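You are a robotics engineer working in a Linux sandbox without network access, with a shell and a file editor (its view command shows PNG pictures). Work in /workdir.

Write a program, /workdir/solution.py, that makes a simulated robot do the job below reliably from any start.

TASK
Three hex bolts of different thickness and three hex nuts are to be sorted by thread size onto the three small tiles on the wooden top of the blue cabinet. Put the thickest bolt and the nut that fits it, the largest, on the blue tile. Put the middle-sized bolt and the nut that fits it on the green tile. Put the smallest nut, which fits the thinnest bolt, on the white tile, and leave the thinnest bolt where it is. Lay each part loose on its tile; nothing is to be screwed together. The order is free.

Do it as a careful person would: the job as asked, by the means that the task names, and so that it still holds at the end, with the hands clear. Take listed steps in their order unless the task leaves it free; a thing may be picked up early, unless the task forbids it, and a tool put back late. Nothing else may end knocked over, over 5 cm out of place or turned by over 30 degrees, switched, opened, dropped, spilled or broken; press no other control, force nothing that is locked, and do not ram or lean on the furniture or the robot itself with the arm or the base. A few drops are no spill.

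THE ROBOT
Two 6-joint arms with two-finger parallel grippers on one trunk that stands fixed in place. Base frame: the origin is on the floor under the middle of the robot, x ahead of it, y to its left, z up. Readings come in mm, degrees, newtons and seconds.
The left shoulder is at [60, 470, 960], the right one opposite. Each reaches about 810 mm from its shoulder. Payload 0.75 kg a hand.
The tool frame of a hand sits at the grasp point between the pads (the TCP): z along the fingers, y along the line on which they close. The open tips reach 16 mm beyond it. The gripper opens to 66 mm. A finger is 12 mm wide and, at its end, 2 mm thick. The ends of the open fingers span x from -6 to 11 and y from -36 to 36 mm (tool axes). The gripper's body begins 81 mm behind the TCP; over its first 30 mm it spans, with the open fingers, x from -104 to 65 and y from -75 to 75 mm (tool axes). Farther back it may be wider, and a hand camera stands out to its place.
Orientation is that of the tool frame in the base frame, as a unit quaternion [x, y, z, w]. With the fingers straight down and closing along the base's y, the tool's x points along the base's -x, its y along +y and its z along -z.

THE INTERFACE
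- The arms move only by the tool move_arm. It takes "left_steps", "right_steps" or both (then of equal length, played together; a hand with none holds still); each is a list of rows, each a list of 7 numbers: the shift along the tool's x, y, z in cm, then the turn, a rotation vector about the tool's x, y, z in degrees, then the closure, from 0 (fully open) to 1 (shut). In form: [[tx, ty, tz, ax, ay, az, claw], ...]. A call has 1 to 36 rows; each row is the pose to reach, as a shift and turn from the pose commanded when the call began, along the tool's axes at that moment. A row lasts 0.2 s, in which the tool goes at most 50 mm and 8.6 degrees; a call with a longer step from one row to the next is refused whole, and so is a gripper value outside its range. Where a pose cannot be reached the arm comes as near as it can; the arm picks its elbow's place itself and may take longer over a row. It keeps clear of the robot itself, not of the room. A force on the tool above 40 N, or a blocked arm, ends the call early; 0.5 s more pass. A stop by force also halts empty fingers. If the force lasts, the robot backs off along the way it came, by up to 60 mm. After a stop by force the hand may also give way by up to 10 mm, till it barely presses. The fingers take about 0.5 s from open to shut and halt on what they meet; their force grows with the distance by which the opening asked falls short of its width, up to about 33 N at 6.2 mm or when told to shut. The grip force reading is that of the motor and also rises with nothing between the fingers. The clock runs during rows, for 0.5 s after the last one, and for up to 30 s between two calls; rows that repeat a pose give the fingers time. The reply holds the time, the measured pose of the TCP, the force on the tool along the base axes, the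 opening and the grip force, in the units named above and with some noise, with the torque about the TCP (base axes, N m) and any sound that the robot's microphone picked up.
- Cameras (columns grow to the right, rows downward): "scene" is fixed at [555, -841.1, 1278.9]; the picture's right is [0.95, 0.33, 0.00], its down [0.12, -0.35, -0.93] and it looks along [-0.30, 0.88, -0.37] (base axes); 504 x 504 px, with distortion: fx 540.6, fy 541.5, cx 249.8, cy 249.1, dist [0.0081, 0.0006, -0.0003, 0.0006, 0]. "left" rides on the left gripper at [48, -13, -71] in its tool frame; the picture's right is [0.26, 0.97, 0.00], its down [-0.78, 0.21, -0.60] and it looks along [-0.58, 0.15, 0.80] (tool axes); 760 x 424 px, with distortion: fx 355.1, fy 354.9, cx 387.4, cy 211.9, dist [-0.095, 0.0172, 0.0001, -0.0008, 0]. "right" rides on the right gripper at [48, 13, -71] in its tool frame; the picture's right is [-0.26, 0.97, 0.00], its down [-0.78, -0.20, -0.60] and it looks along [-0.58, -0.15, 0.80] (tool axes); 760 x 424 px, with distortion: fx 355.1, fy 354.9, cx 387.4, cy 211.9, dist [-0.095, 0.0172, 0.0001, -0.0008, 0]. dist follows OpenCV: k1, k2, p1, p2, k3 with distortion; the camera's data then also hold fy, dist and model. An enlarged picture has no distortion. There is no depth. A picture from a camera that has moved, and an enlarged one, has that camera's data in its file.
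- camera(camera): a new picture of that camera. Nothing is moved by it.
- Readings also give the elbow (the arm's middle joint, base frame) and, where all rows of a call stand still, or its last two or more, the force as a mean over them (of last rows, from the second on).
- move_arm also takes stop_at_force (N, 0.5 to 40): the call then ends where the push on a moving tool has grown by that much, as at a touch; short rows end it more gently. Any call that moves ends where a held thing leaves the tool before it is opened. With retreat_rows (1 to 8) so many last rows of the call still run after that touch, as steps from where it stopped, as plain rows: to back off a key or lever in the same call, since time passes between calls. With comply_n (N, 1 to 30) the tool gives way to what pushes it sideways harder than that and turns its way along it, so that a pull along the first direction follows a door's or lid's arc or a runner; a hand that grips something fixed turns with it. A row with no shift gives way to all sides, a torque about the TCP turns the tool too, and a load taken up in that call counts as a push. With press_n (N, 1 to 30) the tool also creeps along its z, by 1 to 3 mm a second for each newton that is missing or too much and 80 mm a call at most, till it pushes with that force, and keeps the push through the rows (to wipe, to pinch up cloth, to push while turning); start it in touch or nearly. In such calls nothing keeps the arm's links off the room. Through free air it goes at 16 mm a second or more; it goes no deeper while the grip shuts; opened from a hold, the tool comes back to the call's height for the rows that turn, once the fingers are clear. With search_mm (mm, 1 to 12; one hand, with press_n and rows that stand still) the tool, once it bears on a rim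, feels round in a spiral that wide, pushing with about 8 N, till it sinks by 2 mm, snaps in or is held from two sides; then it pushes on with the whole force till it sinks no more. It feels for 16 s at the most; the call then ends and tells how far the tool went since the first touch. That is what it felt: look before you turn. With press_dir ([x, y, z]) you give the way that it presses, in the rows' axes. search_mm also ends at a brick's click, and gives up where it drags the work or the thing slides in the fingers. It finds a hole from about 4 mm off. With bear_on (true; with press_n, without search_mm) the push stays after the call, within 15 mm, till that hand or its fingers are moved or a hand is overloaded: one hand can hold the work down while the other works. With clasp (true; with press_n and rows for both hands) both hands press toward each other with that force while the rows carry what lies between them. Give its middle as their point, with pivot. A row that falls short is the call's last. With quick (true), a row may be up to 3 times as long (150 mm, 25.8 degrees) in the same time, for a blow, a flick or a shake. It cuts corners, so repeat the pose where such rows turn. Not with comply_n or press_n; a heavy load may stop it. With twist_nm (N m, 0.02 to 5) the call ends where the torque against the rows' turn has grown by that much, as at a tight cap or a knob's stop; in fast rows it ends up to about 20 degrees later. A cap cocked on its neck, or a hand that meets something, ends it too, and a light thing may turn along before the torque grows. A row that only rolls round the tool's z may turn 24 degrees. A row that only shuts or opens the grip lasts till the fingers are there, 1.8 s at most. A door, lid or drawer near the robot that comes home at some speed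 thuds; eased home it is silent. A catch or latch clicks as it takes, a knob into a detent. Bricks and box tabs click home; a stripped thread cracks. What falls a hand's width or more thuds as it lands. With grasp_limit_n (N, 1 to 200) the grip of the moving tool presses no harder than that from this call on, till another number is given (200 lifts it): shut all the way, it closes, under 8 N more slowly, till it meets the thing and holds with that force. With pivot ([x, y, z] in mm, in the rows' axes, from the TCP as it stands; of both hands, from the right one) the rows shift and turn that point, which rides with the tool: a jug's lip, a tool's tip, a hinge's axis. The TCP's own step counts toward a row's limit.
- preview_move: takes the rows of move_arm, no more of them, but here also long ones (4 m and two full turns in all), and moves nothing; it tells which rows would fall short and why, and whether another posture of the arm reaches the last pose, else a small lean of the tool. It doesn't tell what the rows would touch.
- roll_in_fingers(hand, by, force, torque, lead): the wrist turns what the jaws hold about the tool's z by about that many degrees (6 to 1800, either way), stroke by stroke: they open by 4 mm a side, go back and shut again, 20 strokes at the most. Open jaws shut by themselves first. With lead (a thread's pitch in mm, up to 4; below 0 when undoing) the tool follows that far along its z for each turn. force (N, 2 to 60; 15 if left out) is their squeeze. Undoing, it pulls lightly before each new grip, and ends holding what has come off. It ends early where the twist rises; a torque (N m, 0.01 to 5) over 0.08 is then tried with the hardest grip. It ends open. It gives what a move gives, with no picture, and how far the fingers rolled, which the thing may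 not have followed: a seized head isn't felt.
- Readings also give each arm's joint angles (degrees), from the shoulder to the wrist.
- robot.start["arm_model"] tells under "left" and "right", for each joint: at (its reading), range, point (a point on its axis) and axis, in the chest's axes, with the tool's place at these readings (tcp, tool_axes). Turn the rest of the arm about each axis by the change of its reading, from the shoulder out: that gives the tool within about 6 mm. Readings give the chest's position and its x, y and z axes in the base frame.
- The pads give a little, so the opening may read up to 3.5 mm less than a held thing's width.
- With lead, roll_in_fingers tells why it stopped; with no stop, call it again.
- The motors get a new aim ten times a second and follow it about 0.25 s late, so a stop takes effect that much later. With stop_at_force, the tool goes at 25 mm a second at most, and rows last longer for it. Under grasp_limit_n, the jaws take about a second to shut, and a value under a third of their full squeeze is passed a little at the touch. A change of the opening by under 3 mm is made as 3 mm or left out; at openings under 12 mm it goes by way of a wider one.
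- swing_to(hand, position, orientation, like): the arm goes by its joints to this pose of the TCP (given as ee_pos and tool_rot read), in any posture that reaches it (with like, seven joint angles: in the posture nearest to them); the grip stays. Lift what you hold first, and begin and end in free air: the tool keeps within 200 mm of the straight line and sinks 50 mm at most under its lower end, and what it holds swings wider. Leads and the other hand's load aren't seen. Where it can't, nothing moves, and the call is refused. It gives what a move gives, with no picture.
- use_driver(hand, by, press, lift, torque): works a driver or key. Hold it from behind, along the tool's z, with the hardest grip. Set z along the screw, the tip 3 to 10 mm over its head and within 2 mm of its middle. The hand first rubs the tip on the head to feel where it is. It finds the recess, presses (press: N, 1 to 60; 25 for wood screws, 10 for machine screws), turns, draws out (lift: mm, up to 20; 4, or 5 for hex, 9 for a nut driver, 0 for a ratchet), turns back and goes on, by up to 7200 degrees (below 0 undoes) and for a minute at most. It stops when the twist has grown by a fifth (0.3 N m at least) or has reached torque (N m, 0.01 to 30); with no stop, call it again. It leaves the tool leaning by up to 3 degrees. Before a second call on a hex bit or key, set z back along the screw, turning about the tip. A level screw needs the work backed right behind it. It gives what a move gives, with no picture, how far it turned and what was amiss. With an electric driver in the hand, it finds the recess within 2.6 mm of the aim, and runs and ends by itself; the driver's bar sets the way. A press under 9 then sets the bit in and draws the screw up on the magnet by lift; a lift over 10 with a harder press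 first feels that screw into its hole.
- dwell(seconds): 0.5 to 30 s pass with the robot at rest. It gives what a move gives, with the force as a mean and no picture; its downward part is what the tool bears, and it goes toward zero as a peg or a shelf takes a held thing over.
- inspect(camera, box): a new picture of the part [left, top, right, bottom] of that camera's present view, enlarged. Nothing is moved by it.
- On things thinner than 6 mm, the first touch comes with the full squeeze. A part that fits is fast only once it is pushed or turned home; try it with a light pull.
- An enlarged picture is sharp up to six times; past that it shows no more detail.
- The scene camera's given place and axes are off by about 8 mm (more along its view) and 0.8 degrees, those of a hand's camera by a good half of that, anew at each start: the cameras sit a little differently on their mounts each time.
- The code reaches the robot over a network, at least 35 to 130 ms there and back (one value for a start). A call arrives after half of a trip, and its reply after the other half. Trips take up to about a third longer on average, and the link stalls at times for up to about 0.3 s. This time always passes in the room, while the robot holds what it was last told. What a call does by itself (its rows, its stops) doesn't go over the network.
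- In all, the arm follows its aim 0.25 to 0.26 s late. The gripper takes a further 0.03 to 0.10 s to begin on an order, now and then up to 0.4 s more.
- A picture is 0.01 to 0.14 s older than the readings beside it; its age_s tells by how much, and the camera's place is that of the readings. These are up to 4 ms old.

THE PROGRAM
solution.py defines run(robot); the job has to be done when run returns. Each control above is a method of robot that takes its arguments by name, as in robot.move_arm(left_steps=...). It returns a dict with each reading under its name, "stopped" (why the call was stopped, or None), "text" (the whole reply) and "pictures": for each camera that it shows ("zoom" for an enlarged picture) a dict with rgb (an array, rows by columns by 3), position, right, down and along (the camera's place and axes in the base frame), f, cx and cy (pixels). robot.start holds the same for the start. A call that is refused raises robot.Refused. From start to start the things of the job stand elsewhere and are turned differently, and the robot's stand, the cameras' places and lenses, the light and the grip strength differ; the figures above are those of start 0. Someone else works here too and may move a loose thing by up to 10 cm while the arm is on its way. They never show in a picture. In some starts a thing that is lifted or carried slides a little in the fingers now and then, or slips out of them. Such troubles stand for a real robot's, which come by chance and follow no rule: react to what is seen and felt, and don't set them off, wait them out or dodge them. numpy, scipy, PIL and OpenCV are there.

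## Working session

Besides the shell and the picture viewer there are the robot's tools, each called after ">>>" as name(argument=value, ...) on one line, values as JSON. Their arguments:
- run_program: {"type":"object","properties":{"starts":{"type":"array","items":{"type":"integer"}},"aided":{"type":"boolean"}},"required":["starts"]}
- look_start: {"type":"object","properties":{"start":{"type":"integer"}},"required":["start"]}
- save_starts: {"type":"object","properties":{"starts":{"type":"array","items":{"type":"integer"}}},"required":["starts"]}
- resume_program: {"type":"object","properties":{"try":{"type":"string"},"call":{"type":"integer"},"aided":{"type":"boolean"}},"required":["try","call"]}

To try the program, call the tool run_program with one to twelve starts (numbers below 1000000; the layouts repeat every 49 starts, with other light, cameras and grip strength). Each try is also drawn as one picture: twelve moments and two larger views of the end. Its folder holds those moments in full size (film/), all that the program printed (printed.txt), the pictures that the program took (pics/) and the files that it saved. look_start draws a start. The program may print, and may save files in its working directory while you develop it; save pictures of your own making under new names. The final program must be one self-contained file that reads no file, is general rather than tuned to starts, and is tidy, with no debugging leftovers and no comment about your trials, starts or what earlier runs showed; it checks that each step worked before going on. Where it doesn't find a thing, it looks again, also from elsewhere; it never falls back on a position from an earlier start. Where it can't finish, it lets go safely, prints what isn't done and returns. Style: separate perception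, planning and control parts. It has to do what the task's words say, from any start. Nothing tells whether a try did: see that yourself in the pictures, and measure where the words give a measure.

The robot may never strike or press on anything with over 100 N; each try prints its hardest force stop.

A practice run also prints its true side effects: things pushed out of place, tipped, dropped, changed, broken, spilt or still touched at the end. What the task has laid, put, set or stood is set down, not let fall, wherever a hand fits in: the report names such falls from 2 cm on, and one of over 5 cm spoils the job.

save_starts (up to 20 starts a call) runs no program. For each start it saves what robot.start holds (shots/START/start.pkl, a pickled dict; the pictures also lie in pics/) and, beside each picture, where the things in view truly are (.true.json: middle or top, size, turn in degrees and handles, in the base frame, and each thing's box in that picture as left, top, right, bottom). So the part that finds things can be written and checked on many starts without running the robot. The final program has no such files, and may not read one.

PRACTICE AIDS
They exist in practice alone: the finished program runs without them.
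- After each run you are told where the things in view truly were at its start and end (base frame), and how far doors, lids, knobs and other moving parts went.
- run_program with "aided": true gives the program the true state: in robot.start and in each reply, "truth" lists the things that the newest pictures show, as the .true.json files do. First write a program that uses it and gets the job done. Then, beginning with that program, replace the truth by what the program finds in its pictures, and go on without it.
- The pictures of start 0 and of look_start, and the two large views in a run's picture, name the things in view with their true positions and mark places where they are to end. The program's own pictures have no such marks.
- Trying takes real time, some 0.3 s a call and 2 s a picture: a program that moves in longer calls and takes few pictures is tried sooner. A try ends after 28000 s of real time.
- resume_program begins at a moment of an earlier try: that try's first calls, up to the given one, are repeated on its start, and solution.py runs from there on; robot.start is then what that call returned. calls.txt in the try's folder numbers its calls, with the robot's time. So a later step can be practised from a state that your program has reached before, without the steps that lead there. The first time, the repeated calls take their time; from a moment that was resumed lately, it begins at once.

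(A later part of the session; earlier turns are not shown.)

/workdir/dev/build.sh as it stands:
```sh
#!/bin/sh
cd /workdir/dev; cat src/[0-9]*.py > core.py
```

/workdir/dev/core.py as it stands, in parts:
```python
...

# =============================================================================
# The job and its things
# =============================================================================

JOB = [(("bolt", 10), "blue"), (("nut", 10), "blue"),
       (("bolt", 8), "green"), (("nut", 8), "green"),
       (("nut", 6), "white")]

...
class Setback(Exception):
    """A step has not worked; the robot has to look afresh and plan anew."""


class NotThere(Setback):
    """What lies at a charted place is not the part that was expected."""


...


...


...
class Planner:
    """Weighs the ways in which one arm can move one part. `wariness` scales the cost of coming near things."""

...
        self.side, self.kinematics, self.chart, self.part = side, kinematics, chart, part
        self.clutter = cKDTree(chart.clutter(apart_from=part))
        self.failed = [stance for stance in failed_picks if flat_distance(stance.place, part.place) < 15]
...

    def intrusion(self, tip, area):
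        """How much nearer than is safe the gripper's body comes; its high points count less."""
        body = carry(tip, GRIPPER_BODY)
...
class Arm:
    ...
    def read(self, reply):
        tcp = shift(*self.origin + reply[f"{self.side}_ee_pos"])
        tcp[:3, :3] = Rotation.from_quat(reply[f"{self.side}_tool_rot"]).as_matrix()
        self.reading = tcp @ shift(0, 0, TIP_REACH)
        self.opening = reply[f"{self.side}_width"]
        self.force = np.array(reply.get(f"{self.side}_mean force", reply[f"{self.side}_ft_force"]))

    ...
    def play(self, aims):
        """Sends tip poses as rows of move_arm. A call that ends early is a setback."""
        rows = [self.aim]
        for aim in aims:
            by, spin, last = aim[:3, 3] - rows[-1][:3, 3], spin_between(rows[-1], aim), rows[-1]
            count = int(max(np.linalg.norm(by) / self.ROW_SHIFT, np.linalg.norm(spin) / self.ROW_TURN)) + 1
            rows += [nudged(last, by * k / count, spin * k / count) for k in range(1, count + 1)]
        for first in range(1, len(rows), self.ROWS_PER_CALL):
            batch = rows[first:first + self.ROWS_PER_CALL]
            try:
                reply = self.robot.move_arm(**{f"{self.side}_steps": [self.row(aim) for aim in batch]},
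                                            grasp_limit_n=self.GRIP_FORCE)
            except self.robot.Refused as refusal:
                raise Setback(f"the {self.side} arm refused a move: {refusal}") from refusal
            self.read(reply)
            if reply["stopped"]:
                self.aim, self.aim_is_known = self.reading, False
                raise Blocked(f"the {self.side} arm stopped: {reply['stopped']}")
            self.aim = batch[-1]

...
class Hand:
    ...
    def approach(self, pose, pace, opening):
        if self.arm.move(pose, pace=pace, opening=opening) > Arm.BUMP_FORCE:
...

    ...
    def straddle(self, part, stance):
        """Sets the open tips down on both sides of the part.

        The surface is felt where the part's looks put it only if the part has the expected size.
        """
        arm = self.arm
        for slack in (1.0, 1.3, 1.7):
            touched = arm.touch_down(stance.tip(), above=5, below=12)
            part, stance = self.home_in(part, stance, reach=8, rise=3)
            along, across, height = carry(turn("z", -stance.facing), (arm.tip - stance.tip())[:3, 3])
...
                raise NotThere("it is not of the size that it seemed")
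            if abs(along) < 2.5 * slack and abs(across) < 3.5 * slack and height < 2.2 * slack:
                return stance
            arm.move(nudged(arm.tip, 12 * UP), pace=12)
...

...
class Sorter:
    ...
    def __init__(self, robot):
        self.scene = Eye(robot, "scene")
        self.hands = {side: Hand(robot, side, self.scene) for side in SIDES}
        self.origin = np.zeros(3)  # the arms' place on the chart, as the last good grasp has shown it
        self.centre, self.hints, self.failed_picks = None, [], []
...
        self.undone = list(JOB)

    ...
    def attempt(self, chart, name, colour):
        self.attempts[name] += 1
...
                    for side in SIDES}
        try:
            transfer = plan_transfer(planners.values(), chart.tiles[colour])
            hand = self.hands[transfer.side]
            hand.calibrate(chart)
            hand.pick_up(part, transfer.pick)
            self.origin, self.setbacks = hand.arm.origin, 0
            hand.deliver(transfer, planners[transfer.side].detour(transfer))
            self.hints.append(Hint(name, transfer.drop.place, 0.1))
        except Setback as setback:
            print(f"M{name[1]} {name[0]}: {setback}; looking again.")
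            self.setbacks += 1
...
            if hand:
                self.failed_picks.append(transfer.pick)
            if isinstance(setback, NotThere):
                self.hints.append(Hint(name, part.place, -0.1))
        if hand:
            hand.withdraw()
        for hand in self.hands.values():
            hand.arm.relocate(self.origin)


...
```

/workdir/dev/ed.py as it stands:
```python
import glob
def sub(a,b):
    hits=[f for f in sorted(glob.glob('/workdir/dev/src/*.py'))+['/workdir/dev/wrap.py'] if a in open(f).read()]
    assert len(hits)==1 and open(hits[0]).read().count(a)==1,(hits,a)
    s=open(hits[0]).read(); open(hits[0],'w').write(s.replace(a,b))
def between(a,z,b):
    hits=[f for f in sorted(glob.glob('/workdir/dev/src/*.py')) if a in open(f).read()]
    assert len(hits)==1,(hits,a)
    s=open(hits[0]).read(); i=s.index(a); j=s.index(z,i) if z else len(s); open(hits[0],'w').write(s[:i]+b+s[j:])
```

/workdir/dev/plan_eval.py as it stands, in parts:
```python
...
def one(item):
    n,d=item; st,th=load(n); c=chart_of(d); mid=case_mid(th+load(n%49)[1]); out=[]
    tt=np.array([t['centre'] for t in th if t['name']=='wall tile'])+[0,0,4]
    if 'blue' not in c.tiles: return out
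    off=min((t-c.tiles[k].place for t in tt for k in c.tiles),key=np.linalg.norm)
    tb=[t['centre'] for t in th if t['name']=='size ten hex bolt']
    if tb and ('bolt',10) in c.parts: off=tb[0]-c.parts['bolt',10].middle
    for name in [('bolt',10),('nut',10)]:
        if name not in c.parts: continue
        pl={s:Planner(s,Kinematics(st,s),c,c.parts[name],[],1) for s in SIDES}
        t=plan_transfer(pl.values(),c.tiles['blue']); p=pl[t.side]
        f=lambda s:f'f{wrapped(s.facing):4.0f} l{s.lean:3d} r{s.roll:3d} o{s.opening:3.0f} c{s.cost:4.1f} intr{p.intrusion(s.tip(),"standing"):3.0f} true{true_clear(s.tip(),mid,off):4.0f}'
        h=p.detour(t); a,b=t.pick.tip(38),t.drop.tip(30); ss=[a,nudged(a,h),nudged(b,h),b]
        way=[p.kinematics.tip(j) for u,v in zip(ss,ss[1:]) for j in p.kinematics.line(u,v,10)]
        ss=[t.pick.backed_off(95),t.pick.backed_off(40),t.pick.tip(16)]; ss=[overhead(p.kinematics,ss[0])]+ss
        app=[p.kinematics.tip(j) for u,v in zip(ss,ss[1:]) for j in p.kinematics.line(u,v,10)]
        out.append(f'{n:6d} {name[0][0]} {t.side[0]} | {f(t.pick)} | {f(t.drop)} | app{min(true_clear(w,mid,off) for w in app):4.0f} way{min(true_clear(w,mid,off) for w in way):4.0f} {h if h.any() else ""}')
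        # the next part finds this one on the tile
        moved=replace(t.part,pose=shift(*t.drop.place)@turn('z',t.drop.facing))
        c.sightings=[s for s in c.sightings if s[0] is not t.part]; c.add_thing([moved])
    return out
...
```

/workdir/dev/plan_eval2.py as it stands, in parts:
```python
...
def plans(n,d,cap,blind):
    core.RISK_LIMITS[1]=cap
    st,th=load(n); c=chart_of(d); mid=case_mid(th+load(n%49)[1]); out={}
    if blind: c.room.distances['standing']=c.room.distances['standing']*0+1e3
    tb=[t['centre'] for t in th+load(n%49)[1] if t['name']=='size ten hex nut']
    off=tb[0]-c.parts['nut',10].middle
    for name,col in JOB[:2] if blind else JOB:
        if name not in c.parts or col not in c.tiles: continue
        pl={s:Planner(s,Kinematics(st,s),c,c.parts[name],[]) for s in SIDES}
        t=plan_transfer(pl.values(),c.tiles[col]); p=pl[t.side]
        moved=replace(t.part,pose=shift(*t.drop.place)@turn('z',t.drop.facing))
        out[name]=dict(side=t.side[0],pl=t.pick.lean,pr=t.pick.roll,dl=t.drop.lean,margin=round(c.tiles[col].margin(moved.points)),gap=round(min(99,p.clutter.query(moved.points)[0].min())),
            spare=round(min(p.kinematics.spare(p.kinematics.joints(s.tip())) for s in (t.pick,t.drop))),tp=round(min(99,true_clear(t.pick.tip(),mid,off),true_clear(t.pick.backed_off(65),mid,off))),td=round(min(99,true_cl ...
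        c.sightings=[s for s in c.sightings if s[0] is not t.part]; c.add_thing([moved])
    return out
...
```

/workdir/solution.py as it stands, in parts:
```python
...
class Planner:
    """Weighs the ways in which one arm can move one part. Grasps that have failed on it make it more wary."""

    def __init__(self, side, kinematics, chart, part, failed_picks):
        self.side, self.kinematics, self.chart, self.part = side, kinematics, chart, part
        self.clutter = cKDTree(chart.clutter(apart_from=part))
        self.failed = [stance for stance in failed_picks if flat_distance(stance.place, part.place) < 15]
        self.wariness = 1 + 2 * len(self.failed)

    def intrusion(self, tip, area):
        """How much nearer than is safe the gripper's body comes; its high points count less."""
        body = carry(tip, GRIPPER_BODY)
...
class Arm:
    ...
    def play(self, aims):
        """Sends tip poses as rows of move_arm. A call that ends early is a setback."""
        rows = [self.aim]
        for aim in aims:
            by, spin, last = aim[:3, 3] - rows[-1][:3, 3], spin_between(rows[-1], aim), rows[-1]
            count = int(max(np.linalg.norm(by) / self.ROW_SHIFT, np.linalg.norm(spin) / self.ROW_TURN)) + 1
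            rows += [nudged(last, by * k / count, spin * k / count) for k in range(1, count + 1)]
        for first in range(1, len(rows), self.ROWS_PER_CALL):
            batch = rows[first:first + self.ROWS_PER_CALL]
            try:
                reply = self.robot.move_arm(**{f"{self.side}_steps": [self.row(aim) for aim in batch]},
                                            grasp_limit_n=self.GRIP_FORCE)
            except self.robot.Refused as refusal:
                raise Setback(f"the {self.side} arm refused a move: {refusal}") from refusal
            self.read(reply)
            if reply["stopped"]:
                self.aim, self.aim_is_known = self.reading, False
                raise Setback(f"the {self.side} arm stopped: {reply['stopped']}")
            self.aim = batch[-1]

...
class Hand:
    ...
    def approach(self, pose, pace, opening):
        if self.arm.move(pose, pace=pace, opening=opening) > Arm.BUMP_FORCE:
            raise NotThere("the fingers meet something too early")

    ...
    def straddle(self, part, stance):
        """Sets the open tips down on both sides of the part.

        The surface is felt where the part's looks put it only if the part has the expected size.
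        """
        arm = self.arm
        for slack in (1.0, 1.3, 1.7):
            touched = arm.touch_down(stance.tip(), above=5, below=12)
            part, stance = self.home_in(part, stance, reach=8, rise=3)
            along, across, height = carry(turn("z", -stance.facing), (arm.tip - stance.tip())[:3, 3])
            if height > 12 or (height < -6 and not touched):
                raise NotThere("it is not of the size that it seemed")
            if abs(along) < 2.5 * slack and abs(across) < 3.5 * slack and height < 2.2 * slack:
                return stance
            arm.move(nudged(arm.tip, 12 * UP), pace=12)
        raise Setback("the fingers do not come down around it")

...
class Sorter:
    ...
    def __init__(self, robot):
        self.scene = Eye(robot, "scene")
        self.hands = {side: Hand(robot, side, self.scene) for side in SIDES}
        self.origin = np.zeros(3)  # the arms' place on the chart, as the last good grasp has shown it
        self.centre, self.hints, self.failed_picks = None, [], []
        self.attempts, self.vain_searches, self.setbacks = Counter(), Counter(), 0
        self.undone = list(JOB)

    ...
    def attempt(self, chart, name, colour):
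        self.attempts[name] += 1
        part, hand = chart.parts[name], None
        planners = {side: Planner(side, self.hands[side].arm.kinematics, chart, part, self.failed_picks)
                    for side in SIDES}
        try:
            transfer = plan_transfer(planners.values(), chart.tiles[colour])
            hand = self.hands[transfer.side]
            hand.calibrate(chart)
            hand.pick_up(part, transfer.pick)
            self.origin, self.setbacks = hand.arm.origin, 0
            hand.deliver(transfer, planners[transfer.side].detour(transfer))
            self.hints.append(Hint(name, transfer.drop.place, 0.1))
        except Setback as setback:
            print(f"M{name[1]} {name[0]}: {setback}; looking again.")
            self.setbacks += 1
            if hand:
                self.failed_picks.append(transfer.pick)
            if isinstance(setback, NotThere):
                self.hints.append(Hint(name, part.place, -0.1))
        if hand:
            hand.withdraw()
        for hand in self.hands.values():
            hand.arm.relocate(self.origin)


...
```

View /workdir/runs/029_start86/film.png

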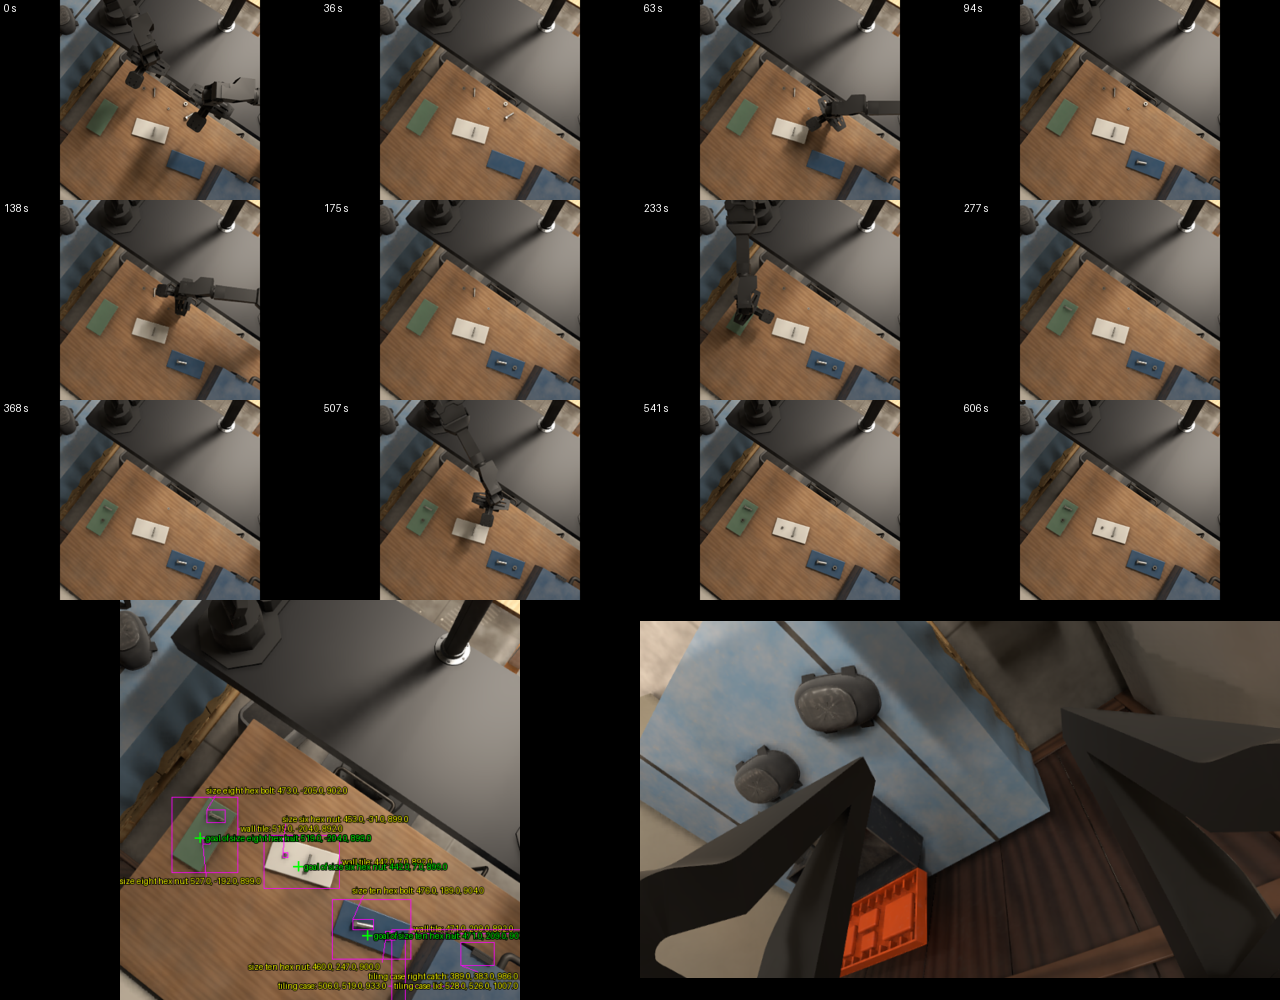

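```bash
cd /workdir/dev && PYTHONPATH=. python3 - <<'E'
from ed import *
sub('''    """A step has not worked; the robot has to look afresh and plan anew."""
''','''    """A step has not worked; the robot has to look afresh and plan anew."""


class NotThere(Setback):
    """What lies at a charted place is not the part that was expected."""


class Blocked(Setback):
    """The hand has met something on its way."""


class MetTooEarly(NotThere, Blocked):
    """Either the part is smaller and nearer than it seemed, or something else is in the way."""
''')
sub('''# =============================================================================

class NotThere(Setback):
    """What lies at a charted place is not the part that was expected."""


class Hand:''','''# =============================================================================

class Hand:''')
sub('raise NotThere("the fingers meet something too early")','raise MetTooEarly("the hand meets something too early")')
sub('''            if height > 12 or (height < -6 and not touched):
                raise NotThere("it is not of the size that it seemed")
''','''            if height > 12:
                raise MetTooEarly("the hand comes to rest too high")
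            if height < -6 and not touched:
                raise NotThere("it is not of the size that it seemed")
''')
sub('raise Setback("the fingers do not come down around it")','raise Blocked("the fingers do not come down around it")')
sub('''raise Setback(f"the {self.side} arm stopped''','''raise Blocked(f"the {self.side} arm stopped''')
sub('''can move one part. Grasps that have failed on it make it more wary."""

    def __init__(self, side, kinematics, chart, part, failed_picks):''','''can move one part. `wariness` scales the cost of coming near things."""

    def __init__(self, side, kinematics, chart, part, failed_picks, wariness):''')
sub("self.wariness = 1 + 2 * len(self.failed)","self.wariness = wariness")
sub("self.attempts, self.vain_searches, self.setbacks = Counter(), Counter(), 0","self.attempts, self.bumps, self.vain_searches, self.setbacks = Counter(), Counter(), Counter(), 0")
sub('''        part, hand = chart.parts[name], None
        planners = {side: Planner(side, self.hands[side].arm.kinematics, chart, part, self.failed_picks)
''','''        part, hand, wariness = chart.parts[name], None, 1 + 2 * self.bumps[name]
        planners = {side: Planner(side, self.hands[side].arm.kinematics, chart, part, self.failed_picks, wariness)
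''')
sub('''            self.setbacks += 1
''','''            self.setbacks += 1
            self.bumps[name] += isinstance(setback, Blocked)
''')
s=open('plan_eval.py').read().replace("c.parts[name],[])","c.parts[name],[],1)"); open('plan_eval.py','w').write(s)
E
./build.sh && python3 plan_eval.py 32 9832 40 && cp core.py ../solution.py && cd .. && python3 -B -c "import solution" && awk 'length>120' solution.py; python3 -m pyflakes solution.py 2>&1 | head; md5sum solution.py; wc -l solution.py; grep -nE "open\(|pickle|truth|start [0-9]|trial run|debug" solution.py; diff dev/core_024.py solution.py | grep -c '^[<>]'
```

```text
    32 b l | f -33 l  0 r 25 o 30 c 4.3 intr  4 true   8 | f  40 l  0 r  0 o 24 c 0.7 intr  0 true  50 | app   8 way  10 
    32 n l | f -59 l  0 r  0 o 36 c 0.0 intr  0 true 133 | f -58 l  0 r  0 o 30 c 0.5 intr  1 true  42 | app 106 way  42 
    40 b l | f-143 l-10 r  0 o 30 c 1.6 intr  0 true  44 | f -92 l-10 r  0 o 24 c 1.2 intr  0 true  49 | app  38 way  29 
    40 n l | f -45 l 10 r  0 o 36 c 0.3 intr  0 true 109 | f -23 l 10 r  0 o 30 c 0.5 intr  0 true  78 | app  73 way  78 
  9832 b l | f -33 l-10 r 30 o 30 c 5.5 intr  0 true  24 | f-127 l-10 r  0 o 24 c 0.9 intr  0 true  94 | app  24 way  25 
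  9832 n l | f -58 l-10 r  0 o 36 c 0.2 intr  0 true 147 | f-121 l-10 r  0 o 30 c 1.4 intr  0 true  62 | app 137 way  62 
python3.13: No module named pyflakes
daec336871a98bd27615bd34f10d4209  solution.py
1713 solution.py
173
```

>>> run_program(starts=[44,45,46,47,48,61282,72351,83430,94114,105206,216394,327457])

```text
start 44: the program ran to its end; ended at 458 s after 213 calls; force stops 0; side effects: none; picture: runs/030_start44/film.png
truly, at the start (base frame, mm): size ten hex bolt middle [295.0, 134.0, 896.0], turned -131.0 degrees; wall tile middle [521.0, 127.0, 892.0], turned 137.0 degrees; size ten hex nut middle [403.0, 38.0, 892.0], turned -6.0 degrees; size eight hex bolt middle [302.0, -97.0, 894.0], turned 39.0 degrees; wall tile middle [503.0, -178.0, 892.0], turned -15.0 degrees; size eight hex nut middle [335.0, -190.0, 891.0], turned -77.0 degrees; size six hex nut middle [269.0, -24.0, 891.0], turned 37.0 degrees; wall tile middle [470.0, -43.0, 892.0], turned 2.0 degrees; size six hex bolt middle [485.0, -42.0, 901.0], turned -88.0 degrees; tiling case right catch middle [389.0, 312.0, 986.0], turned to 0.0 degrees (shut 0.0, open 100.0); top blue drawer middle [448.0, 23.0, 741.0], slid to 0.0 (shut 0.0, open 425.0); spray bottle middle [700.0, 149.0, 1023.0], turned -90.0 degrees
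truly, at the end (base frame, mm): size ten hex bolt middle [530.0, 116.0, 904.0], turned -23.0 degrees; wall tile middle [521.0, 127.0, 892.0], turned 137.0 degrees; size ten hex nut middle [482.0, 149.0, 900.0], turned 62.0 degrees; size eight hex bolt middle [477.0, -172.0, 902.0], turned 5.0 degrees; wall tile middle [503.0, -178.0, 892.0], turned -15.0 degrees; size eight hex nut middle [536.0, -178.0, 899.0], turned -89.0 degrees; size six hex nut middle [428.0, -53.0, 899.0], turned 20.0 degrees; wall tile middle [470.0, -43.0, 892.0], turned 2.0 degrees; tiling case right catch middle [389.0, 312.0, 986.0], turned to 0.0 degrees (shut 0.0, open 100.0); tiling case lid middle [528.0, 455.0, 1007.0], turned to -0.0 degrees (shut 0.0, open 100.0); tiling case middle [506.0, 448.0, 933.0], turned -86.0 degrees
truly, parts that move: tiling case right catch turns from 0 (shut) to 100 (open) degrees: 0 at the start, 0 to 0 on the way, 0 at the end; top blue drawer slides from 0 (shut) to 425 (open) mm: 0 at the start, 0 to 0 on the way, 0 at the end; tiling case lid turns from 0 (shut) to 100 (open) degrees: -0 at the start, -0 to -0 on the way, -0 at the end; tiling case left catch turns from 0 (shut) to 100 (open) degrees: 0 at the start, 0 to 0 on the way, 0 at the end; middle blue drawer slides from 0 (shut) to 425 (open) mm: 0 at the start, 0 to 0 on the way, 0 at the end

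start 45: the program ran to its end; ended at 385 s after 201 calls; force stops 0; side effects: none; picture: runs/030_start45/film.png
truly, at the start (base frame, mm): size ten hex bolt middle [363.0, 352.0, 896.0], turned 120.0 degrees; wall tile middle [529.0, 307.0, 892.0], turned -177.0 degrees; size ten hex nut middle [313.0, 233.0, 892.0], turned -168.0 degrees; size eight hex bolt middle [259.0, 110.0, 894.0], turned -79.0 degrees; wall tile middle [483.0, -24.0, 892.0], turned 3.0 degrees; size eight hex nut middle [299.0, 33.0, 891.0], turned -90.0 degrees; size six hex nut middle [309.0, 156.0, 891.0], turned 77.0 degrees; wall tile middle [472.0, 177.0, 892.0], turned -35.0 degrees; tiling case right catch middle [389.0, 568.0, 986.0], turned to 0.0 degrees (shut 0.0, open 100.0); size six hex bolt middle [484.0, 169.0, 901.0], turned -125.0 degrees; spray bottle middle [700.0, 407.0, 1023.0], turned -90.0 degrees; tiling case lid middle [528.0, 711.0, 1007.0], turned to -0.0 degrees (shut 0.0, open 100.0); tiling case middle [506.0, 704.0, 933.0], turned -86.0 degrees
truly, at the end (base frame, mm): size ten hex bolt middle [526.0, 308.0, 904.0], turned 171.0 degrees; wall tile middle [529.0, 307.0, 892.0], turned -177.0 degrees; size ten hex nut middle [571.0, 309.0, 900.0], turned -158.0 degrees; size eight hex bolt middle [468.0, -23.0, 902.0], turned -160.0 degrees; wall tile middle [483.0, -24.0, 892.0], turned 3.0 degrees; size eight hex nut middle [526.0, -31.0, 899.0], turned -105.0 degrees; size six hex nut middle [438.0, 198.0, 899.0], turned 109.0 degrees; wall tile middle [472.0, 177.0, 892.0], turned -35.0 degrees; tiling case lid middle [528.0, 711.0, 1007.0], turned to -0.0 degrees (shut 0.0, open 100.0); tiling case middle [506.0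, 704.0, 933.0], turned -86.0 degrees
truly, parts that move: tiling case right catch turns from 0 (shut) to 100 (open) degrees: 0 at the start, 0 to 0 on the way, 0 at the end; tiling case lid turns from 0 (shut) to 100 (open) degrees: -0 at the start, -0 to -0 on the way, -0 at the end; tiling case left catch turns from 0 (shut) to 100 (open) degrees: 0 at the start, 0 to 0 on the way, 0 at the end; top blue drawer slides from 0 (shut) to 425 (open) mm: 0 at the start, 0 to 0 on the way, 0 at the end

start 46: the program ran to its end; ended at 387 s after 202 calls; force stops 0; side effects: none; picture: runs/030_start46/film.png
truly, at the start (base frame, mm): size ten hex bolt middle [346.0, 133.0, 896.0], turned -41.0 degrees; wall tile middle [557.0, 143.0, 892.0], turned -165.0 degrees; size ten hex nut middle [382.0, 48.0, 892.0], turned 5.0 degrees; size eight hex bolt middle [478.0, -113.0, 894.0], turned 44.0 degrees; wall tile middle [593.0, -225.0, 892.0], turned -148.0 degrees; size eight hex nut middle [371.0, -162.0, 891.0], turned 46.0 degrees; size six hex nut middle [388.0, -7.0, 891.0], turned 28.0 degrees; wall tile middle [534.0, -13.0, 892.0], turned -9.0 degrees; tiling case right catch middle [439.0, 323.0, 986.0], turned to 0.0 degrees (shut 0.0, open 100.0); size six hex bolt middle [549.0, -15.0, 901.0], turned -99.0 degrees; top blue drawer middle [498.0, -77.0, 741.0], slid to 0.0 (shut 0.0, open 425.0); tiling case lid middle [578.0, 466.0, 1007.0], turned to -0.0 degrees (shut 0.0, open 100.0); spray bottle middle [750.0, 161.0, 1023.0], turned -90.0 degrees; tiling case middle [556.0, 459.0, 933.0], turned -86.0 degrees
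truly, at the end (base frame, mm): size ten hex bolt middle [535.0, 139.0, 904.0], turned -5.0 degrees; wall tile middle [557.0, 144.0, 892.0], turned -165.0 degrees; size ten hex nut middle [588.0, 150.0, 900.0], turned 27.0 degrees; size eight hex bolt middle [571.0, -239.0, 902.0], turned 23.0 degrees; wall tile middle [593.0, -225.0, 892.0], turned -148.0 degrees; size eight hex nut middle [621.0, -206.0, 899.0], turned 57.0 degrees; size six hex nut middle [490.0, -13.0, 899.0], turned 16.0 degrees; wall tile middle [534.0, -13.0, 892.0], turned -9.0 degrees; tiling case right catch middle [439.0, 323.0, 986.0], turned to 0.0 degrees (shut 0.0, open 100.0); tiling case lid middle [578.0, 466.0, 1007.0], turned to -0.0 degrees (shut 0.0, open 100.0); tiling case middle [556.0, 459.0, 933.0], turned -86.0 degrees
truly, parts that move: tiling case right catch turns from 0 (shut) to 100 (open) degrees: 0 at the start, 0 to 0 on the way, 0 at the end; top blue drawer slides from 0 (shut) to 425 (open) mm: 0 at the start, 0 to 0 on the way, 0 at the end; tiling case lid turns from 0 (shut) to 100 (open) degrees: -0 at the start, -0 to -0 on the way, -0 at the end; middle blue drawer slides from 0 (shut) to 425 (open) mm: 0 at the start, 0 to 0 on the way, 0 at the end

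start 47: the program ran to its end; ended at 403 s after 201 calls; force stops 0; side effects: none; picture: runs/030_start47/film.png
truly, at the start (base frame, mm): size ten hex bolt middle [443.0, 267.0, 896.0], turned 22.0 degrees; wall tile middle [615.0, 186.0, 892.0], turned -111.0 degrees; size ten hex nut middle [367.0, 139.0, 892.0], turned -52.0 degrees; size eight hex bolt middle [442.0, 1.0, 894.0], turned 140.0 degrees; wall tile middle [560.0, -139.0, 892.0], turned 156.0 degrees; size eight hex nut middle [358.0, -33.0, 891.0], turned -24.0 degrees; size six hex nut middle [379.0, 79.0, 891.0], turned -18.0 degrees; wall tile middle [580.0, 24.0, 892.0], turned 172.0 degrees; tiling case right catch middle [439.0, 414.0, 986.0], turned to 0.0 degrees (shut 0.0, open 100.0); tiling case lid middle [578.0, 557.0, 1007.0], turned to -0.0 degrees (shut 0.0, open 100.0); size six hex bolt middle [565.0, 26.0, 901.0], turned 82.0 degrees; tiling case middle [556.0, 550.0, 933.0], turned -86.0 degrees; spray bottle middle [750.0, 251.0, 1023.0], turned -90.0 degrees; tiling case left catch middle [421.0, 669.0, 986.0], turned to 0.0 degrees (shut 0.0, open 100.0); top blue drawer middle [498.0, -77.0, 741.0], slid to 0.0 (shut 0.0, open 425.0)
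truly, at the end (base frame, mm): size ten hex bolt middle [622.0, 218.0, 904.0], turned -24.0 degrees; wall tile middle [615.0, 186.0, 892.0], turned -111.0 degrees; size ten hex nut middle [605.0, 171.0, 900.0], turned -60.0 degrees; size eight hex bolt middle [539.0, -128.0, 902.0], turned 6.0 degrees; wall tile middle [560.0, -139.0, 892.0], turned 156.0 degrees; size eight hex nut middle [591.0, -154.0, 899.0], turned -73.0 degrees; size six hex nut middle [537.0, 29.0, 899.0], turned -16.0 degrees; wall tile middle [581.0, 25.0, 892.0], turned 172.0 degrees; tiling case left catch middle [421.0, 669.0, 986.0], turned to 0.0 degrees (shut 0.0, open 100.0); tiling case right catch middle [439.0, 414.0, 986.0], turned to 0.0 degrees (shut 0.0, open 100.0); tiling case lid middle [578.0, 557.0, 1007.0], turned to -0.0 degrees (shut 0.0, open 100.0); tiling case middle [556.0, 550.0, 933.0], turned -86.0 degrees
truly, parts that move: tiling case right catch turns from 0 (shut) to 100 (open) degrees: 0 at the start, 0 to 0 on the way, 0 at the end; tiling case lid turns from 0 (shut) to 100 (open) degrees: -0 at the start, -0 to -0 on the way, -0 at the end; tiling case left catch turns from 0 (shut) to 100 (open) degrees: 0 at the start, 0 to 0 on the way, 0 at the end; top blue drawer slides from 0 (shut) to 425 (open) mm: 0 at the start, 0 to 0 on the way, 0 at the end; middle blue drawer slides from 0 (shut) to 425 (open) mm: 0 at the start, 0 to 0 on the way, 0 at the end

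start 48: the program ran to its end; ended at 375 s after 203 calls; force stops 0; side effects: none; picture: runs/030_start48/film.png
truly, at the start (base frame, mm): size ten hex bolt middle [354.0, 167.0, 896.0], turned 29.0 degrees; wall tile middle [570.0, 208.0, 892.0], turned 7.0 degrees; size ten hex nut middle [390.0, 81.0, 892.0], turned 173.0 degrees; size eight hex bolt middle [431.0, -22.0, 894.0], turned -170.0 degrees; wall tile middle [580.0, -146.0, 892.0], turned 72.0 degrees; size eight hex nut middle [409.0, -123.0, 891.0], turned 25.0 degrees; size six hex nut middle [490.0, 5.0, 891.0], turned 14.0 degrees; wall tile middle [613.0, 61.0, 892.0], turned -14.0 degrees; tiling case right catch middle [439.0, 397.0, 986.0], turned to 0.0 degrees (shut 0.0, open 100.0); top blue drawer middle [498.0, -77.0, 741.0], slid to 0.0 (shut 0.0, open 425.0); size six hex bolt middle [628.0, 58.0, 901.0], turned -104.0 degrees
truly, at the end (base frame, mm): size ten hex bolt middle [548.0, 203.0, 904.0], turned -12.0 degrees; wall tile middle [570.0, 208.0, 892.0], turned 7.0 degrees; size ten hex nut middle [604.0, 212.0, 900.0], turned -160.0 degrees; size eight hex bolt middle [575.0, -165.0, 902.0], turned -134.0 degrees; wall tile middle [580.0, -146.0, 892.0], turned 72.0 degrees; size eight hex nut middle [583.0, -103.0, 899.0], turned 6.0 degrees; size six hex nut middle [568.0, 73.0, 899.0], turned 52.0 degrees; wall tile middle [613.0, 61.0, 892.0], turned -14.0 degrees; tiling case right catch middle [439.0, 397.0, 986.0], turned to 0.0 degrees (shut 0.0, open 100.0); tiling case lid middle [578.0, 540.0, 1007.0], turned to -0.0 degrees (shut 0.0, open 100.0); tiling case middle [556.0, 533.0, 933.0], turned -86.0 degrees
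truly, parts that move: tiling case right catch turns from 0 (shut) to 100 (open) degrees: 0 at the start, 0 to 0 on the way, 0 at the end; top blue drawer slides from 0 (shut) to 425 (open) mm: 0 at the start, 0 to 0 on the way, 0 at the end; tiling case lid turns from 0 (shut) to 100 (open) degrees: -0 at the start, -0 to -0 on the way, -0 at the end; middle blue drawer slides from 0 (shut) to 425 (open) mm: 0 at the start, 0 to 0 on the way, 0 at the end

start 61282: the program ran to its end; ended at 396 s after 204 calls; force stops 0; side effects: none; picture: runs/030_start61282/film.png
truly, at the start (base frame, mm): size ten hex bolt middle [309.0, 298.0, 896.0], turned 146.0 degrees; wall tile middle [438.0, 207.0, 892.0], turned 41.0 degrees; size ten hex nut middle [313.0, 135.0, 892.0], turned 151.0 degrees; size eight hex bolt middle [282.0, -25.0, 894.0], turned 173.0 degrees; wall tile middle [410.0, -100.0, 892.0], turned -22.0 degrees; size eight hex nut middle [263.0, -58.0, 891.0], turned 145.0 degrees; size six hex nut middle [269.0, 68.0, 891.0], turned 28.0 degrees; wall tile middle [401.0, 53.0, 892.0], turned -172.0 degrees; tiling case right catch middle [295.0, 412.0, 986.0], turned to 0.0 degrees (shut 0.0, open 100.0); size six hex bolt middle [386.0, 51.0, 901.0], turned 98.0 degrees; spray bottle trigger middle [606.0, 287.0, 1113.0], turned to -0.0 degrees (shut 0.0, open 20.0); spray bottle middle [606.0, 250.0, 1023.0], turned -90.0 degrees; tiling case lid middle [434.0, 555.0, 1007.0], turned to -0.0 degrees (shut 0.0, open 100.0); tiling case middle [412.0, 548.0, 933.0], turned -86.0 degrees; top blue drawer middle [448.0, -27.0, 741.0], slid to 0.0 (shut 0.0, open 425.0)
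truly, at the end (base frame, mm): size ten hex bolt middle [421.0, 196.0, 904.0], turned 55.0 degrees; wall tile middle [438.0, 207.0, 892.0], turned 41.0 degrees; size ten hex nut middle [467.0, 239.0, 900.0], turned 166.0 degrees; size eight hex bolt middle [388.0, -90.0, 902.0], turned 170.0 degrees; wall tile middle [410.0, -100.0, 892.0], turned -22.0 degrees; size eight hex nut middle [437.0, -112.0, 899.0], turned 148.0 degrees; size six hex nut middle [430.0, 64.0, 899.0], turned 43.0 degrees; wall tile middle [401.0, 53.0, 892.0], turned -172.0 degrees; tiling case left catch middle [277.0, 667.0, 986.0], turned to 0.0 degrees (shut 0.0, open 100.0); tiling case right catch middle [295.0, 412.0, 986.0], turned to 0.0 degrees (shut 0.0, open 100.0); tiling case lid middle [434.0, 555.0, 1007.0], turned to -0.0 degrees (shut 0.0, open 100.0); tiling case middle [412.0, 548.0, 933.0], turned -86.0 degrees
truly, parts that move: tiling case right catch turns from 0 (shut) to 100 (open) degrees: 0 at the start, 0 to 0 on the way, 0 at the end; spray bottle trigger turns from 0 (shut) to 20 (open) degrees: -0 at the start, -0 to -0 on the way, -0 at the end; tiling case lid turns from 0 (shut) to 100 (open) degrees: -0 at the start, -0 to -0 on the way, -0 at the end; top blue drawer slides from 0 (shut) to 425 (open) mm: 0 at the start, 0 to 0 on the way, 0 at the end; tiling case left catch turns from 0 (shut) to 100 (open) degrees: 0 at the start, 0 to 0 on the way, 0 at the end; middle blue drawer slides from 0 (shut) to 425 (open) mm: 0 at the start, 0 to 0 on the way, 0 at the end

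start 72351: the program ran to its end; ended at 665 s after 311 calls; force stops 0; side effects: none; picture: runs/030_start72351/film.png
truly, at the start (base frame, mm): size ten hex bolt middle [300.0, 444.0, 896.0], turned 12.0 degrees; wall tile middle [457.0, 399.0, 892.0], turned -24.0 degrees; size ten hex nut middle [281.0, 317.0, 892.0], turned -26.0 degrees; size eight hex bolt middle [273.0, 155.0, 894.0], turned -125.0 degrees; wall tile middle [387.0, 49.0, 892.0], turned -2.0 degrees; size eight hex nut middle [328.0, 136.0, 891.0], turned 158.0 degrees; size six hex nut middle [302.0, 265.0, 891.0], turned 100.0 degrees; wall tile middle [454.0, 209.0, 892.0], turned 39.0 degrees; tiling case right catch middle [389.0, 630.0, 986.0], turned to 0.0 degrees (shut 0.0, open 100.0); size six hex bolt middle [465.0, 219.0, 901.0], turned -51.0 degrees; spray bottle middle [700.0, 468.0, 1023.0], turned -90.0 degrees; tiling case lid middle [528.0, 773.0, 1007.0], turned to -0.0 degrees (shut 0.0, open 100.0); tiling case middle [506.0, 766.0, 933.0], turned -86.0 degrees
truly, at the end (base frame, mm): size ten hex bolt middle [495.0, 381.0, 904.0], turned 63.0 degrees; wall tile middle [457.0, 399.0, 892.0], turned -24.0 degrees; size ten hex nut middle [454.0, 400.0, 900.0], turned 22.0 degrees; size eight hex bolt middle [363.0, 50.0, 902.0], turned -9.0 degrees; wall tile middle [387.0, 49.0, 892.0], turned -3.0 degrees; size eight hex nut middle [416.0, 47.0, 899.0], turned 175.0 degrees; size six hex nut middle [431.0, 188.0, 899.0], turned 112.0 degrees; wall tile middle [454.0, 209.0, 892.0], turned 39.0 degrees; tiling case right catch middle [389.0, 630.0, 986.0], turned to 0.0 degrees (shut 0.0, open 100.0); tiling case lid middle [528.0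, 773.0, 1007.0], turned to -0.0 degrees (shut 0.0, open 100.0); tiling case middle [506.0, 766.0, 933.0], turned -86.0 degrees
truly, parts that move: tiling case right catch turns from 0 (shut) to 100 (open) degrees: 0 at the start, 0 to 0 on the way, 0 at the end; tiling case lid turns from 0 (shut) to 100 (open) degrees: -0 at the start, -0 to -0 on the way, -0 at the end; top blue drawer slides from 0 (shut) to 425 (open) mm: 0 at the start, 0 to 0 on the way, 0 at the end; middle blue drawer slides from 0 (shut) to 425 (open) mm: 0 at the start, 0 to 0 on the way, 0 at the end
M10 bolt: it lies well off its charted place; looking again.

start 83430: the program ran to its end; ended at 469 s after 286 calls; force stops 0; side effects: none; picture: runs/030_start83430/film.png
truly, at the start (base frame, mm): size ten hex bolt middle [309.0, 298.0, 896.0], turned 146.0 degrees; wall tile middle [438.0, 207.0, 892.0], turned 41.0 degrees; size ten hex nut middle [313.0, 135.0, 892.0], turned 151.0 degrees; size eight hex bolt middle [282.0, -25.0, 894.0], turned 173.0 degrees; wall tile middle [410.0, -100.0, 892.0], turned -22.0 degrees; size eight hex nut middle [263.0, -58.0, 891.0], turned 145.0 degrees; size six hex nut middle [269.0, 68.0, 891.0], turned 28.0 degrees; wall tile middle [401.0, 53.0, 892.0], turned -172.0 degrees; tiling case right catch middle [295.0, 412.0, 986.0], turned to 0.0 degrees (shut 0.0, open 100.0); size six hex bolt middle [386.0, 51.0, 901.0], turned 98.0 degrees; spray bottle middle [606.0, 251.0, 1023.0], turned -90.0 degrees; tiling case lid middle [434.0, 555.0, 1007.0], turned to -0.0 degrees (shut 0.0, open 100.0); top blue drawer middle [448.0, -27.0, 741.0], slid to 0.0 (shut 0.0, open 425.0); tiling case middle [412.0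, 548.0, 933.0], turned -86.0 degrees
truly, at the end (base frame, mm): size ten hex bolt middle [425.0, 191.0, 904.0], turned -138.0 degrees; wall tile middle [438.0, 207.0, 892.0], turned 41.0 degrees; size ten hex nut middle [472.0, 241.0, 900.0], turned 151.0 degrees; size eight hex bolt middle [391.0, -90.0, 902.0], turned 170.0 degrees; wall tile middle [410.0, -100.0, 892.0], turned -22.0 degrees; size eight hex nut middle [449.0, -116.0, 899.0], turned 147.0 degrees; size six hex nut middle [434.0, 62.0, 899.0], turned 43.0 degrees; wall tile middle [401.0, 53.0, 892.0], turned -172.0 degrees; tiling case right catch middle [295.0, 412.0, 986.0], turned to 0.0 degrees (shut 0.0, open 100.0); tiling case lid middle [434.0, 555.0, 1007.0], turned to -0.0 degrees (shut 0.0, open 100.0); tiling case middle [412.0, 548.0, 933.0], turned -86.0 degrees
truly, parts that move: tiling case right catch turns from 0 (shut) to 100 (open) degrees: 0 at the start, 0 to 0 on the way, 0 at the end; tiling case lid turns from 0 (shut) to 100 (open) degrees: -0 at the start, -0 to -0 on the way, -0 at the end; top blue drawer slides from 0 (shut) to 425 (open) mm: 0 at the start, 0 to 0 on the way, 0 at the end; middle blue drawer slides from 0 (shut) to 425 (open) mm: 0 at the start, 0 to 0 on the way, 0 at the end

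start 94114: the program ran to its end; ended at 661 s after 306 calls; force stops 0; side effects: none; picture: runs/030_start94114/film.png
truly, at the start (base frame, mm): size ten hex bolt middle [320.0, 122.0, 896.0], turned -105.0 degrees; wall tile middle [492.0, 165.0, 892.0], turned 178.0 degrees; size ten hex nut middle [335.0, 52.0, 892.0], turned 129.0 degrees; size eight hex bolt middle [334.0, -73.0, 894.0], turned 110.0 degrees; wall tile middle [544.0, -188.0, 892.0], turned 58.0 degrees; size eight hex nut middle [380.0, -122.0, 891.0], turned 83.0 degrees; size six hex nut middle [283.0, -20.0, 891.0], turned -149.0 degrees; wall tile middle [424.0, 29.0, 892.0], turned -82.0 degrees; size six hex bolt middle [426.0, 14.0, 901.0], turned -172.0 degrees; tiling case right catch middle [389.0, 363.0, 986.0], turned to 0.0 degrees (shut 0.0, open 100.0); top blue drawer middle [448.0, 23.0, 741.0], slid to 0.0 (shut 0.0, open 425.0)
truly, at the end (base frame, mm): size ten hex bolt middle [475.0, 167.0, 904.0], turned -50.0 degrees; wall tile middle [492.0, 165.0, 892.0], turned 178.0 degrees; size ten hex nut middle [537.0, 162.0, 900.0], turned -151.0 degrees; size eight hex bolt middle [540.0, -198.0, 902.0], turned 41.0 degrees; wall tile middle [544.0, -188.0, 892.0], turned 58.0 degrees; size eight hex nut middle [557.0, -150.0, 899.0], turned 75.0 degrees; size six hex nut middle [420.0, 59.0, 899.0], turned -122.0 degrees; wall tile middle [424.0, 29.0, 892.0], turned -82.0 degrees; tiling case right catch middle [389.0, 363.0, 986.0], turned to 0.0 degrees (shut 0.0, open 100.0); size six hex bolt middle [426.0, 14.0, 901.0], turned -172.0 degrees; tiling case lid middle [528.0, 506.0, 1007.0], turned to -0.0 degrees (shut 0.0, open 100.0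)
truly, parts that move: tiling case right catch turns from 0 (shut) to 100 (open) degrees: 0 at the start, 0 to 0 on the way, 0 at the end; top blue drawer slides from 0 (shut) to 425 (open) mm: 0 at the start, 0 to 0 on the way, 0 at the end; tiling case lid turns from 0 (shut) to 100 (open) degrees: -0 at the start, -0 to -0 on the way, -0 at the end; middle blue drawer slides from 0 (shut) to 425 (open) mm: 0 at the start, 0 to 0 on the way, 0 at the end

start 105206: the program ran to its end; ended at 390 s after 204 calls; force stops 0; side effects: none; picture: runs/030_start105206/film.png
truly, at the start (base frame, mm): size ten hex bolt middle [412.0, 234.0, 896.0], turned 71.0 degrees; wall tile middle [557.0, 179.0, 892.0], turned 52.0 degrees; size ten hex nut middle [342.0, 125.0, 892.0], turned -170.0 degrees; size eight hex bolt middle [355.0, -62.0, 894.0], turned 29.0 degrees; wall tile middle [542.0, -172.0, 892.0], turned 173.0 degrees; size eight hex nut middle [494.0, -91.0, 891.0], turned -103.0 degrees; size six hex nut middle [410.0, 66.0, 891.0], turned -64.0 degrees; wall tile middle [536.0, 16.0, 892.0], turned 5.0 degrees; tiling case right catch middle [439.0, 362.0, 986.0], turned to 0.0 degrees (shut 0.0, open 100.0); size six hex bolt middle [551.0, 18.0, 901.0], turned -85.0 degrees; top blue drawer middle [448.0, -77.0, 741.0], slid to 0.0 (shut 0.0, open 425.0); tiling case lid middle [578.0, 505.0, 1007.0], turned to -0.0 degrees (shut 0.0, open 100.0); spray bottle middle [750.0, 200.0, 1023.0], turned -90.0 degrees; tiling case middle [556.0, 498.0, 933.0], turned -86.0 degrees
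truly, at the end (base frame, mm): size ten hex bolt middle [569.0, 190.0, 904.0], turned 14.0 degrees; wall tile middle [557.0, 179.0, 892.0], turned 52.0 degrees; size ten hex nut middle [529.0, 143.0, 900.0], turned -129.0 degrees; size eight hex bolt middle [519.0, -170.0, 902.0], turned 7.0 degrees; wall tile middle [542.0, -172.0, 892.0], turned 173.0 degrees; size eight hex nut middle [573.0, -174.0, 899.0], turned -161.0 degrees; size six hex nut middle [483.0, 12.0, 899.0], turned -110.0 degrees; wall tile middle [536.0, 16.0, 892.0], turned 5.0 degrees; tiling case right catch middle [439.0, 362.0, 986.0], turned to 0.0 degrees (shut 0.0, open 100.0); tiling case lid middle [578.0, 505.0, 1007.0], turned to -0.0 degrees (shut 0.0, open 100.0); tiling case middle [556.0, 498.0, 933.0], turned -86.0 degrees
truly, parts that move: tiling case right catch turns from 0 (shut) to 100 (open) degrees: 0 at the start, 0 to 0 on the way, 0 at the end; top blue drawer slides from 0 (shut) to 425 (open) mm: 0 at the start, 0 to 0 on the way, 0 at the end; tiling case lid turns from 0 (shut) to 100 (open) degrees: -0 at the start, -0 to -0 on the way, -0 at the end; tiling case left catch turns from 0 (shut) to 100 (open) degrees: 0 at the start, 0 to 0 on the way, 0 at the end; middle blue drawer slides from 0 (shut) to 425 (open) mm: 0 at the start, 0 to 0 on the way, 0 at the end

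start 216394: the program ran to its end; ended at 479 s after 235 calls; force stops 0; side effects: none; picture: runs/030_start216394/film.png
truly, at the start (base frame, mm): size ten hex bolt middle [283.0, 122.0, 896.0], turned 178.0 degrees; wall tile middle [482.0, 127.0, 892.0], turned 6.0 degrees; size ten hex nut middle [373.0, 42.0, 892.0], turned 43.0 degrees; size eight hex bolt middle [267.0, -106.0, 894.0], turned -129.0 degrees; wall tile middle [449.0, -266.0, 892.0], turned -37.0 degrees; size eight hex nut middle [283.0, -172.0, 891.0], turned 115.0 degrees; size six hex nut middle [343.0, -85.0, 891.0], turned 57.0 degrees; wall tile middle [462.0, -85.0, 892.0], turned -22.0 degrees; size six hex bolt middle [476.0, -90.0, 901.0], turned -112.0 degrees; tiling case right catch middle [389.0, 319.0, 986.0], turned to 0.0 degrees (shut 0.0, open 100.0); top blue drawer middle [448.0, -77.0, 741.0], slid to 0.0 (shut 0.0, open 425.0); spray bottle middle [700.0, 157.0, 1023.0], turned -90.0 degrees
truly, at the end (base frame, mm): size ten hex bolt middle [458.0, 124.0, 904.0], turned -176.0 degrees; wall tile middle [482.0, 127.0, 892.0], turned 6.0 degrees; size ten hex nut middle [513.0, 128.0, 900.0], turned 68.0 degrees; size eight hex bolt middle [456.0, -270.0, 902.0], turned 164.0 degrees; wall tile middle [449.0, -266.0, 892.0], turned -37.0 degrees; size eight hex nut middle [414.0, -240.0, 899.0], turned 65.0 degrees; size six hex nut middle [431.0, -74.0, 899.0], turned 80.0 degrees; wall tile middle [462.0, -85.0, 892.0], turned -22.0 degrees; tiling case right catch middle [389.0, 319.0, 986.0], turned to 0.0 degrees (shut 0.0, open 100.0); tiling case lid middle [528.0, 462.0, 1007.0], turned to -0.0 degrees (shut 0.0, open 100.0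); tiling case middle [506.0, 455.0, 933.0], turned -86.0 degrees
truly, parts that move: tiling case right catch turns from 0 (shut) to 100 (open) degrees: 0 at the start, 0 to 0 on the way, 0 at the end; top blue drawer slides from 0 (shut) to 425 (open) mm: 0 at the start, 0 to 0 on the way, 0 at the end; tiling case lid turns from 0 (shut) to 100 (open) degrees: -0 at the start, -0 to -0 on the way, -0 at the end; middle blue drawer slides from 0 (shut) to 425 (open) mm: 0 at the start, 0 to 0 on the way, 0 at the end

start 327457: the program ran to its end; ended at 470 s after 214 calls; force stops 0; side effects: none; picture: runs/030_start327457/film.png
truly, at the start (base frame, mm): size ten hex bolt middle [380.0, 92.0, 896.0], turned 97.0 degrees; wall tile middle [537.0, 160.0, 892.0], turned 177.0 degrees; size ten hex nut middle [317.0, 55.0, 892.0], turned 133.0 degrees; size eight hex bolt middle [347.0, -86.0, 894.0], turned 73.0 degrees; wall tile middle [519.0, -230.0, 892.0], turned 111.0 degrees; size eight hex nut middle [310.0, -155.0, 891.0], turned 117.0 degrees; size six hex nut middle [367.0, -36.0, 891.0], turned -61.0 degrees; wall tile middle [501.0, -40.0, 892.0], turned 88.0 degrees; tiling case right catch middle [439.0, 306.0, 986.0], turned to 0.0 degrees (shut 0.0, open 100.0); size six hex bolt middle [501.0, -25.0, 901.0], turned -2.0 degrees; top blue drawer middle [498.0, -27.0, 741.0], slid to 0.0 (shut 0.0, open 425.0)
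truly, at the end (base frame, mm): size ten hex bolt middle [537.0, 162.0, 904.0], turned -153.0 degrees; wall tile middle [537.0, 160.0, 892.0], turned 177.0 degrees; size ten hex nut middle [481.0, 153.0, 900.0], turned 113.0 degrees; size eight hex bolt middle [522.0, -241.0, 902.0], turned 85.0 degrees; wall tile middle [519.0, -230.0, 892.0], turned 111.0 degrees; size eight hex nut middle [503.0, -190.0, 899.0], turned 120.0 degrees; size six hex nut middle [499.0, -82.0, 899.0], turned -50.0 degrees; wall tile middle [501.0, -40.0, 892.0], turned 88.0 degrees; tiling case right catch middle [439.0, 306.0, 986.0], turned to 0.0 degrees (shut 0.0, open 100.0); tiling case lid middle [578.0, 449.0, 1007.0], turned to -0.0 degrees (shut 0.0, open 100.0); tiling case middle [556.0, 442.0, 933.0], turned -86.0 degrees
truly, parts that move: tiling case right catch turns from 0 (shut) to 100 (open) degrees: 0 at the start, 0 to 0 on the way, 0 at the end; top blue drawer slides from 0 (shut) to 425 (open) mm: 0 at the start, 0 to 0 on the way, 0 at the end; tiling case left catch turns from 0 (shut) to 100 (open) degrees: 0 at the start, 0 to 0 on the way, 0 at the end; tiling case lid turns from 0 (shut) to 100 (open) degrees: -0 at the start, -0 to -0 on the way, -0 at the end; middle blue drawer slides from 0 (shut) to 425 (open) mm: 0 at the start, 0 to 0 on the way, 0 at the end
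```

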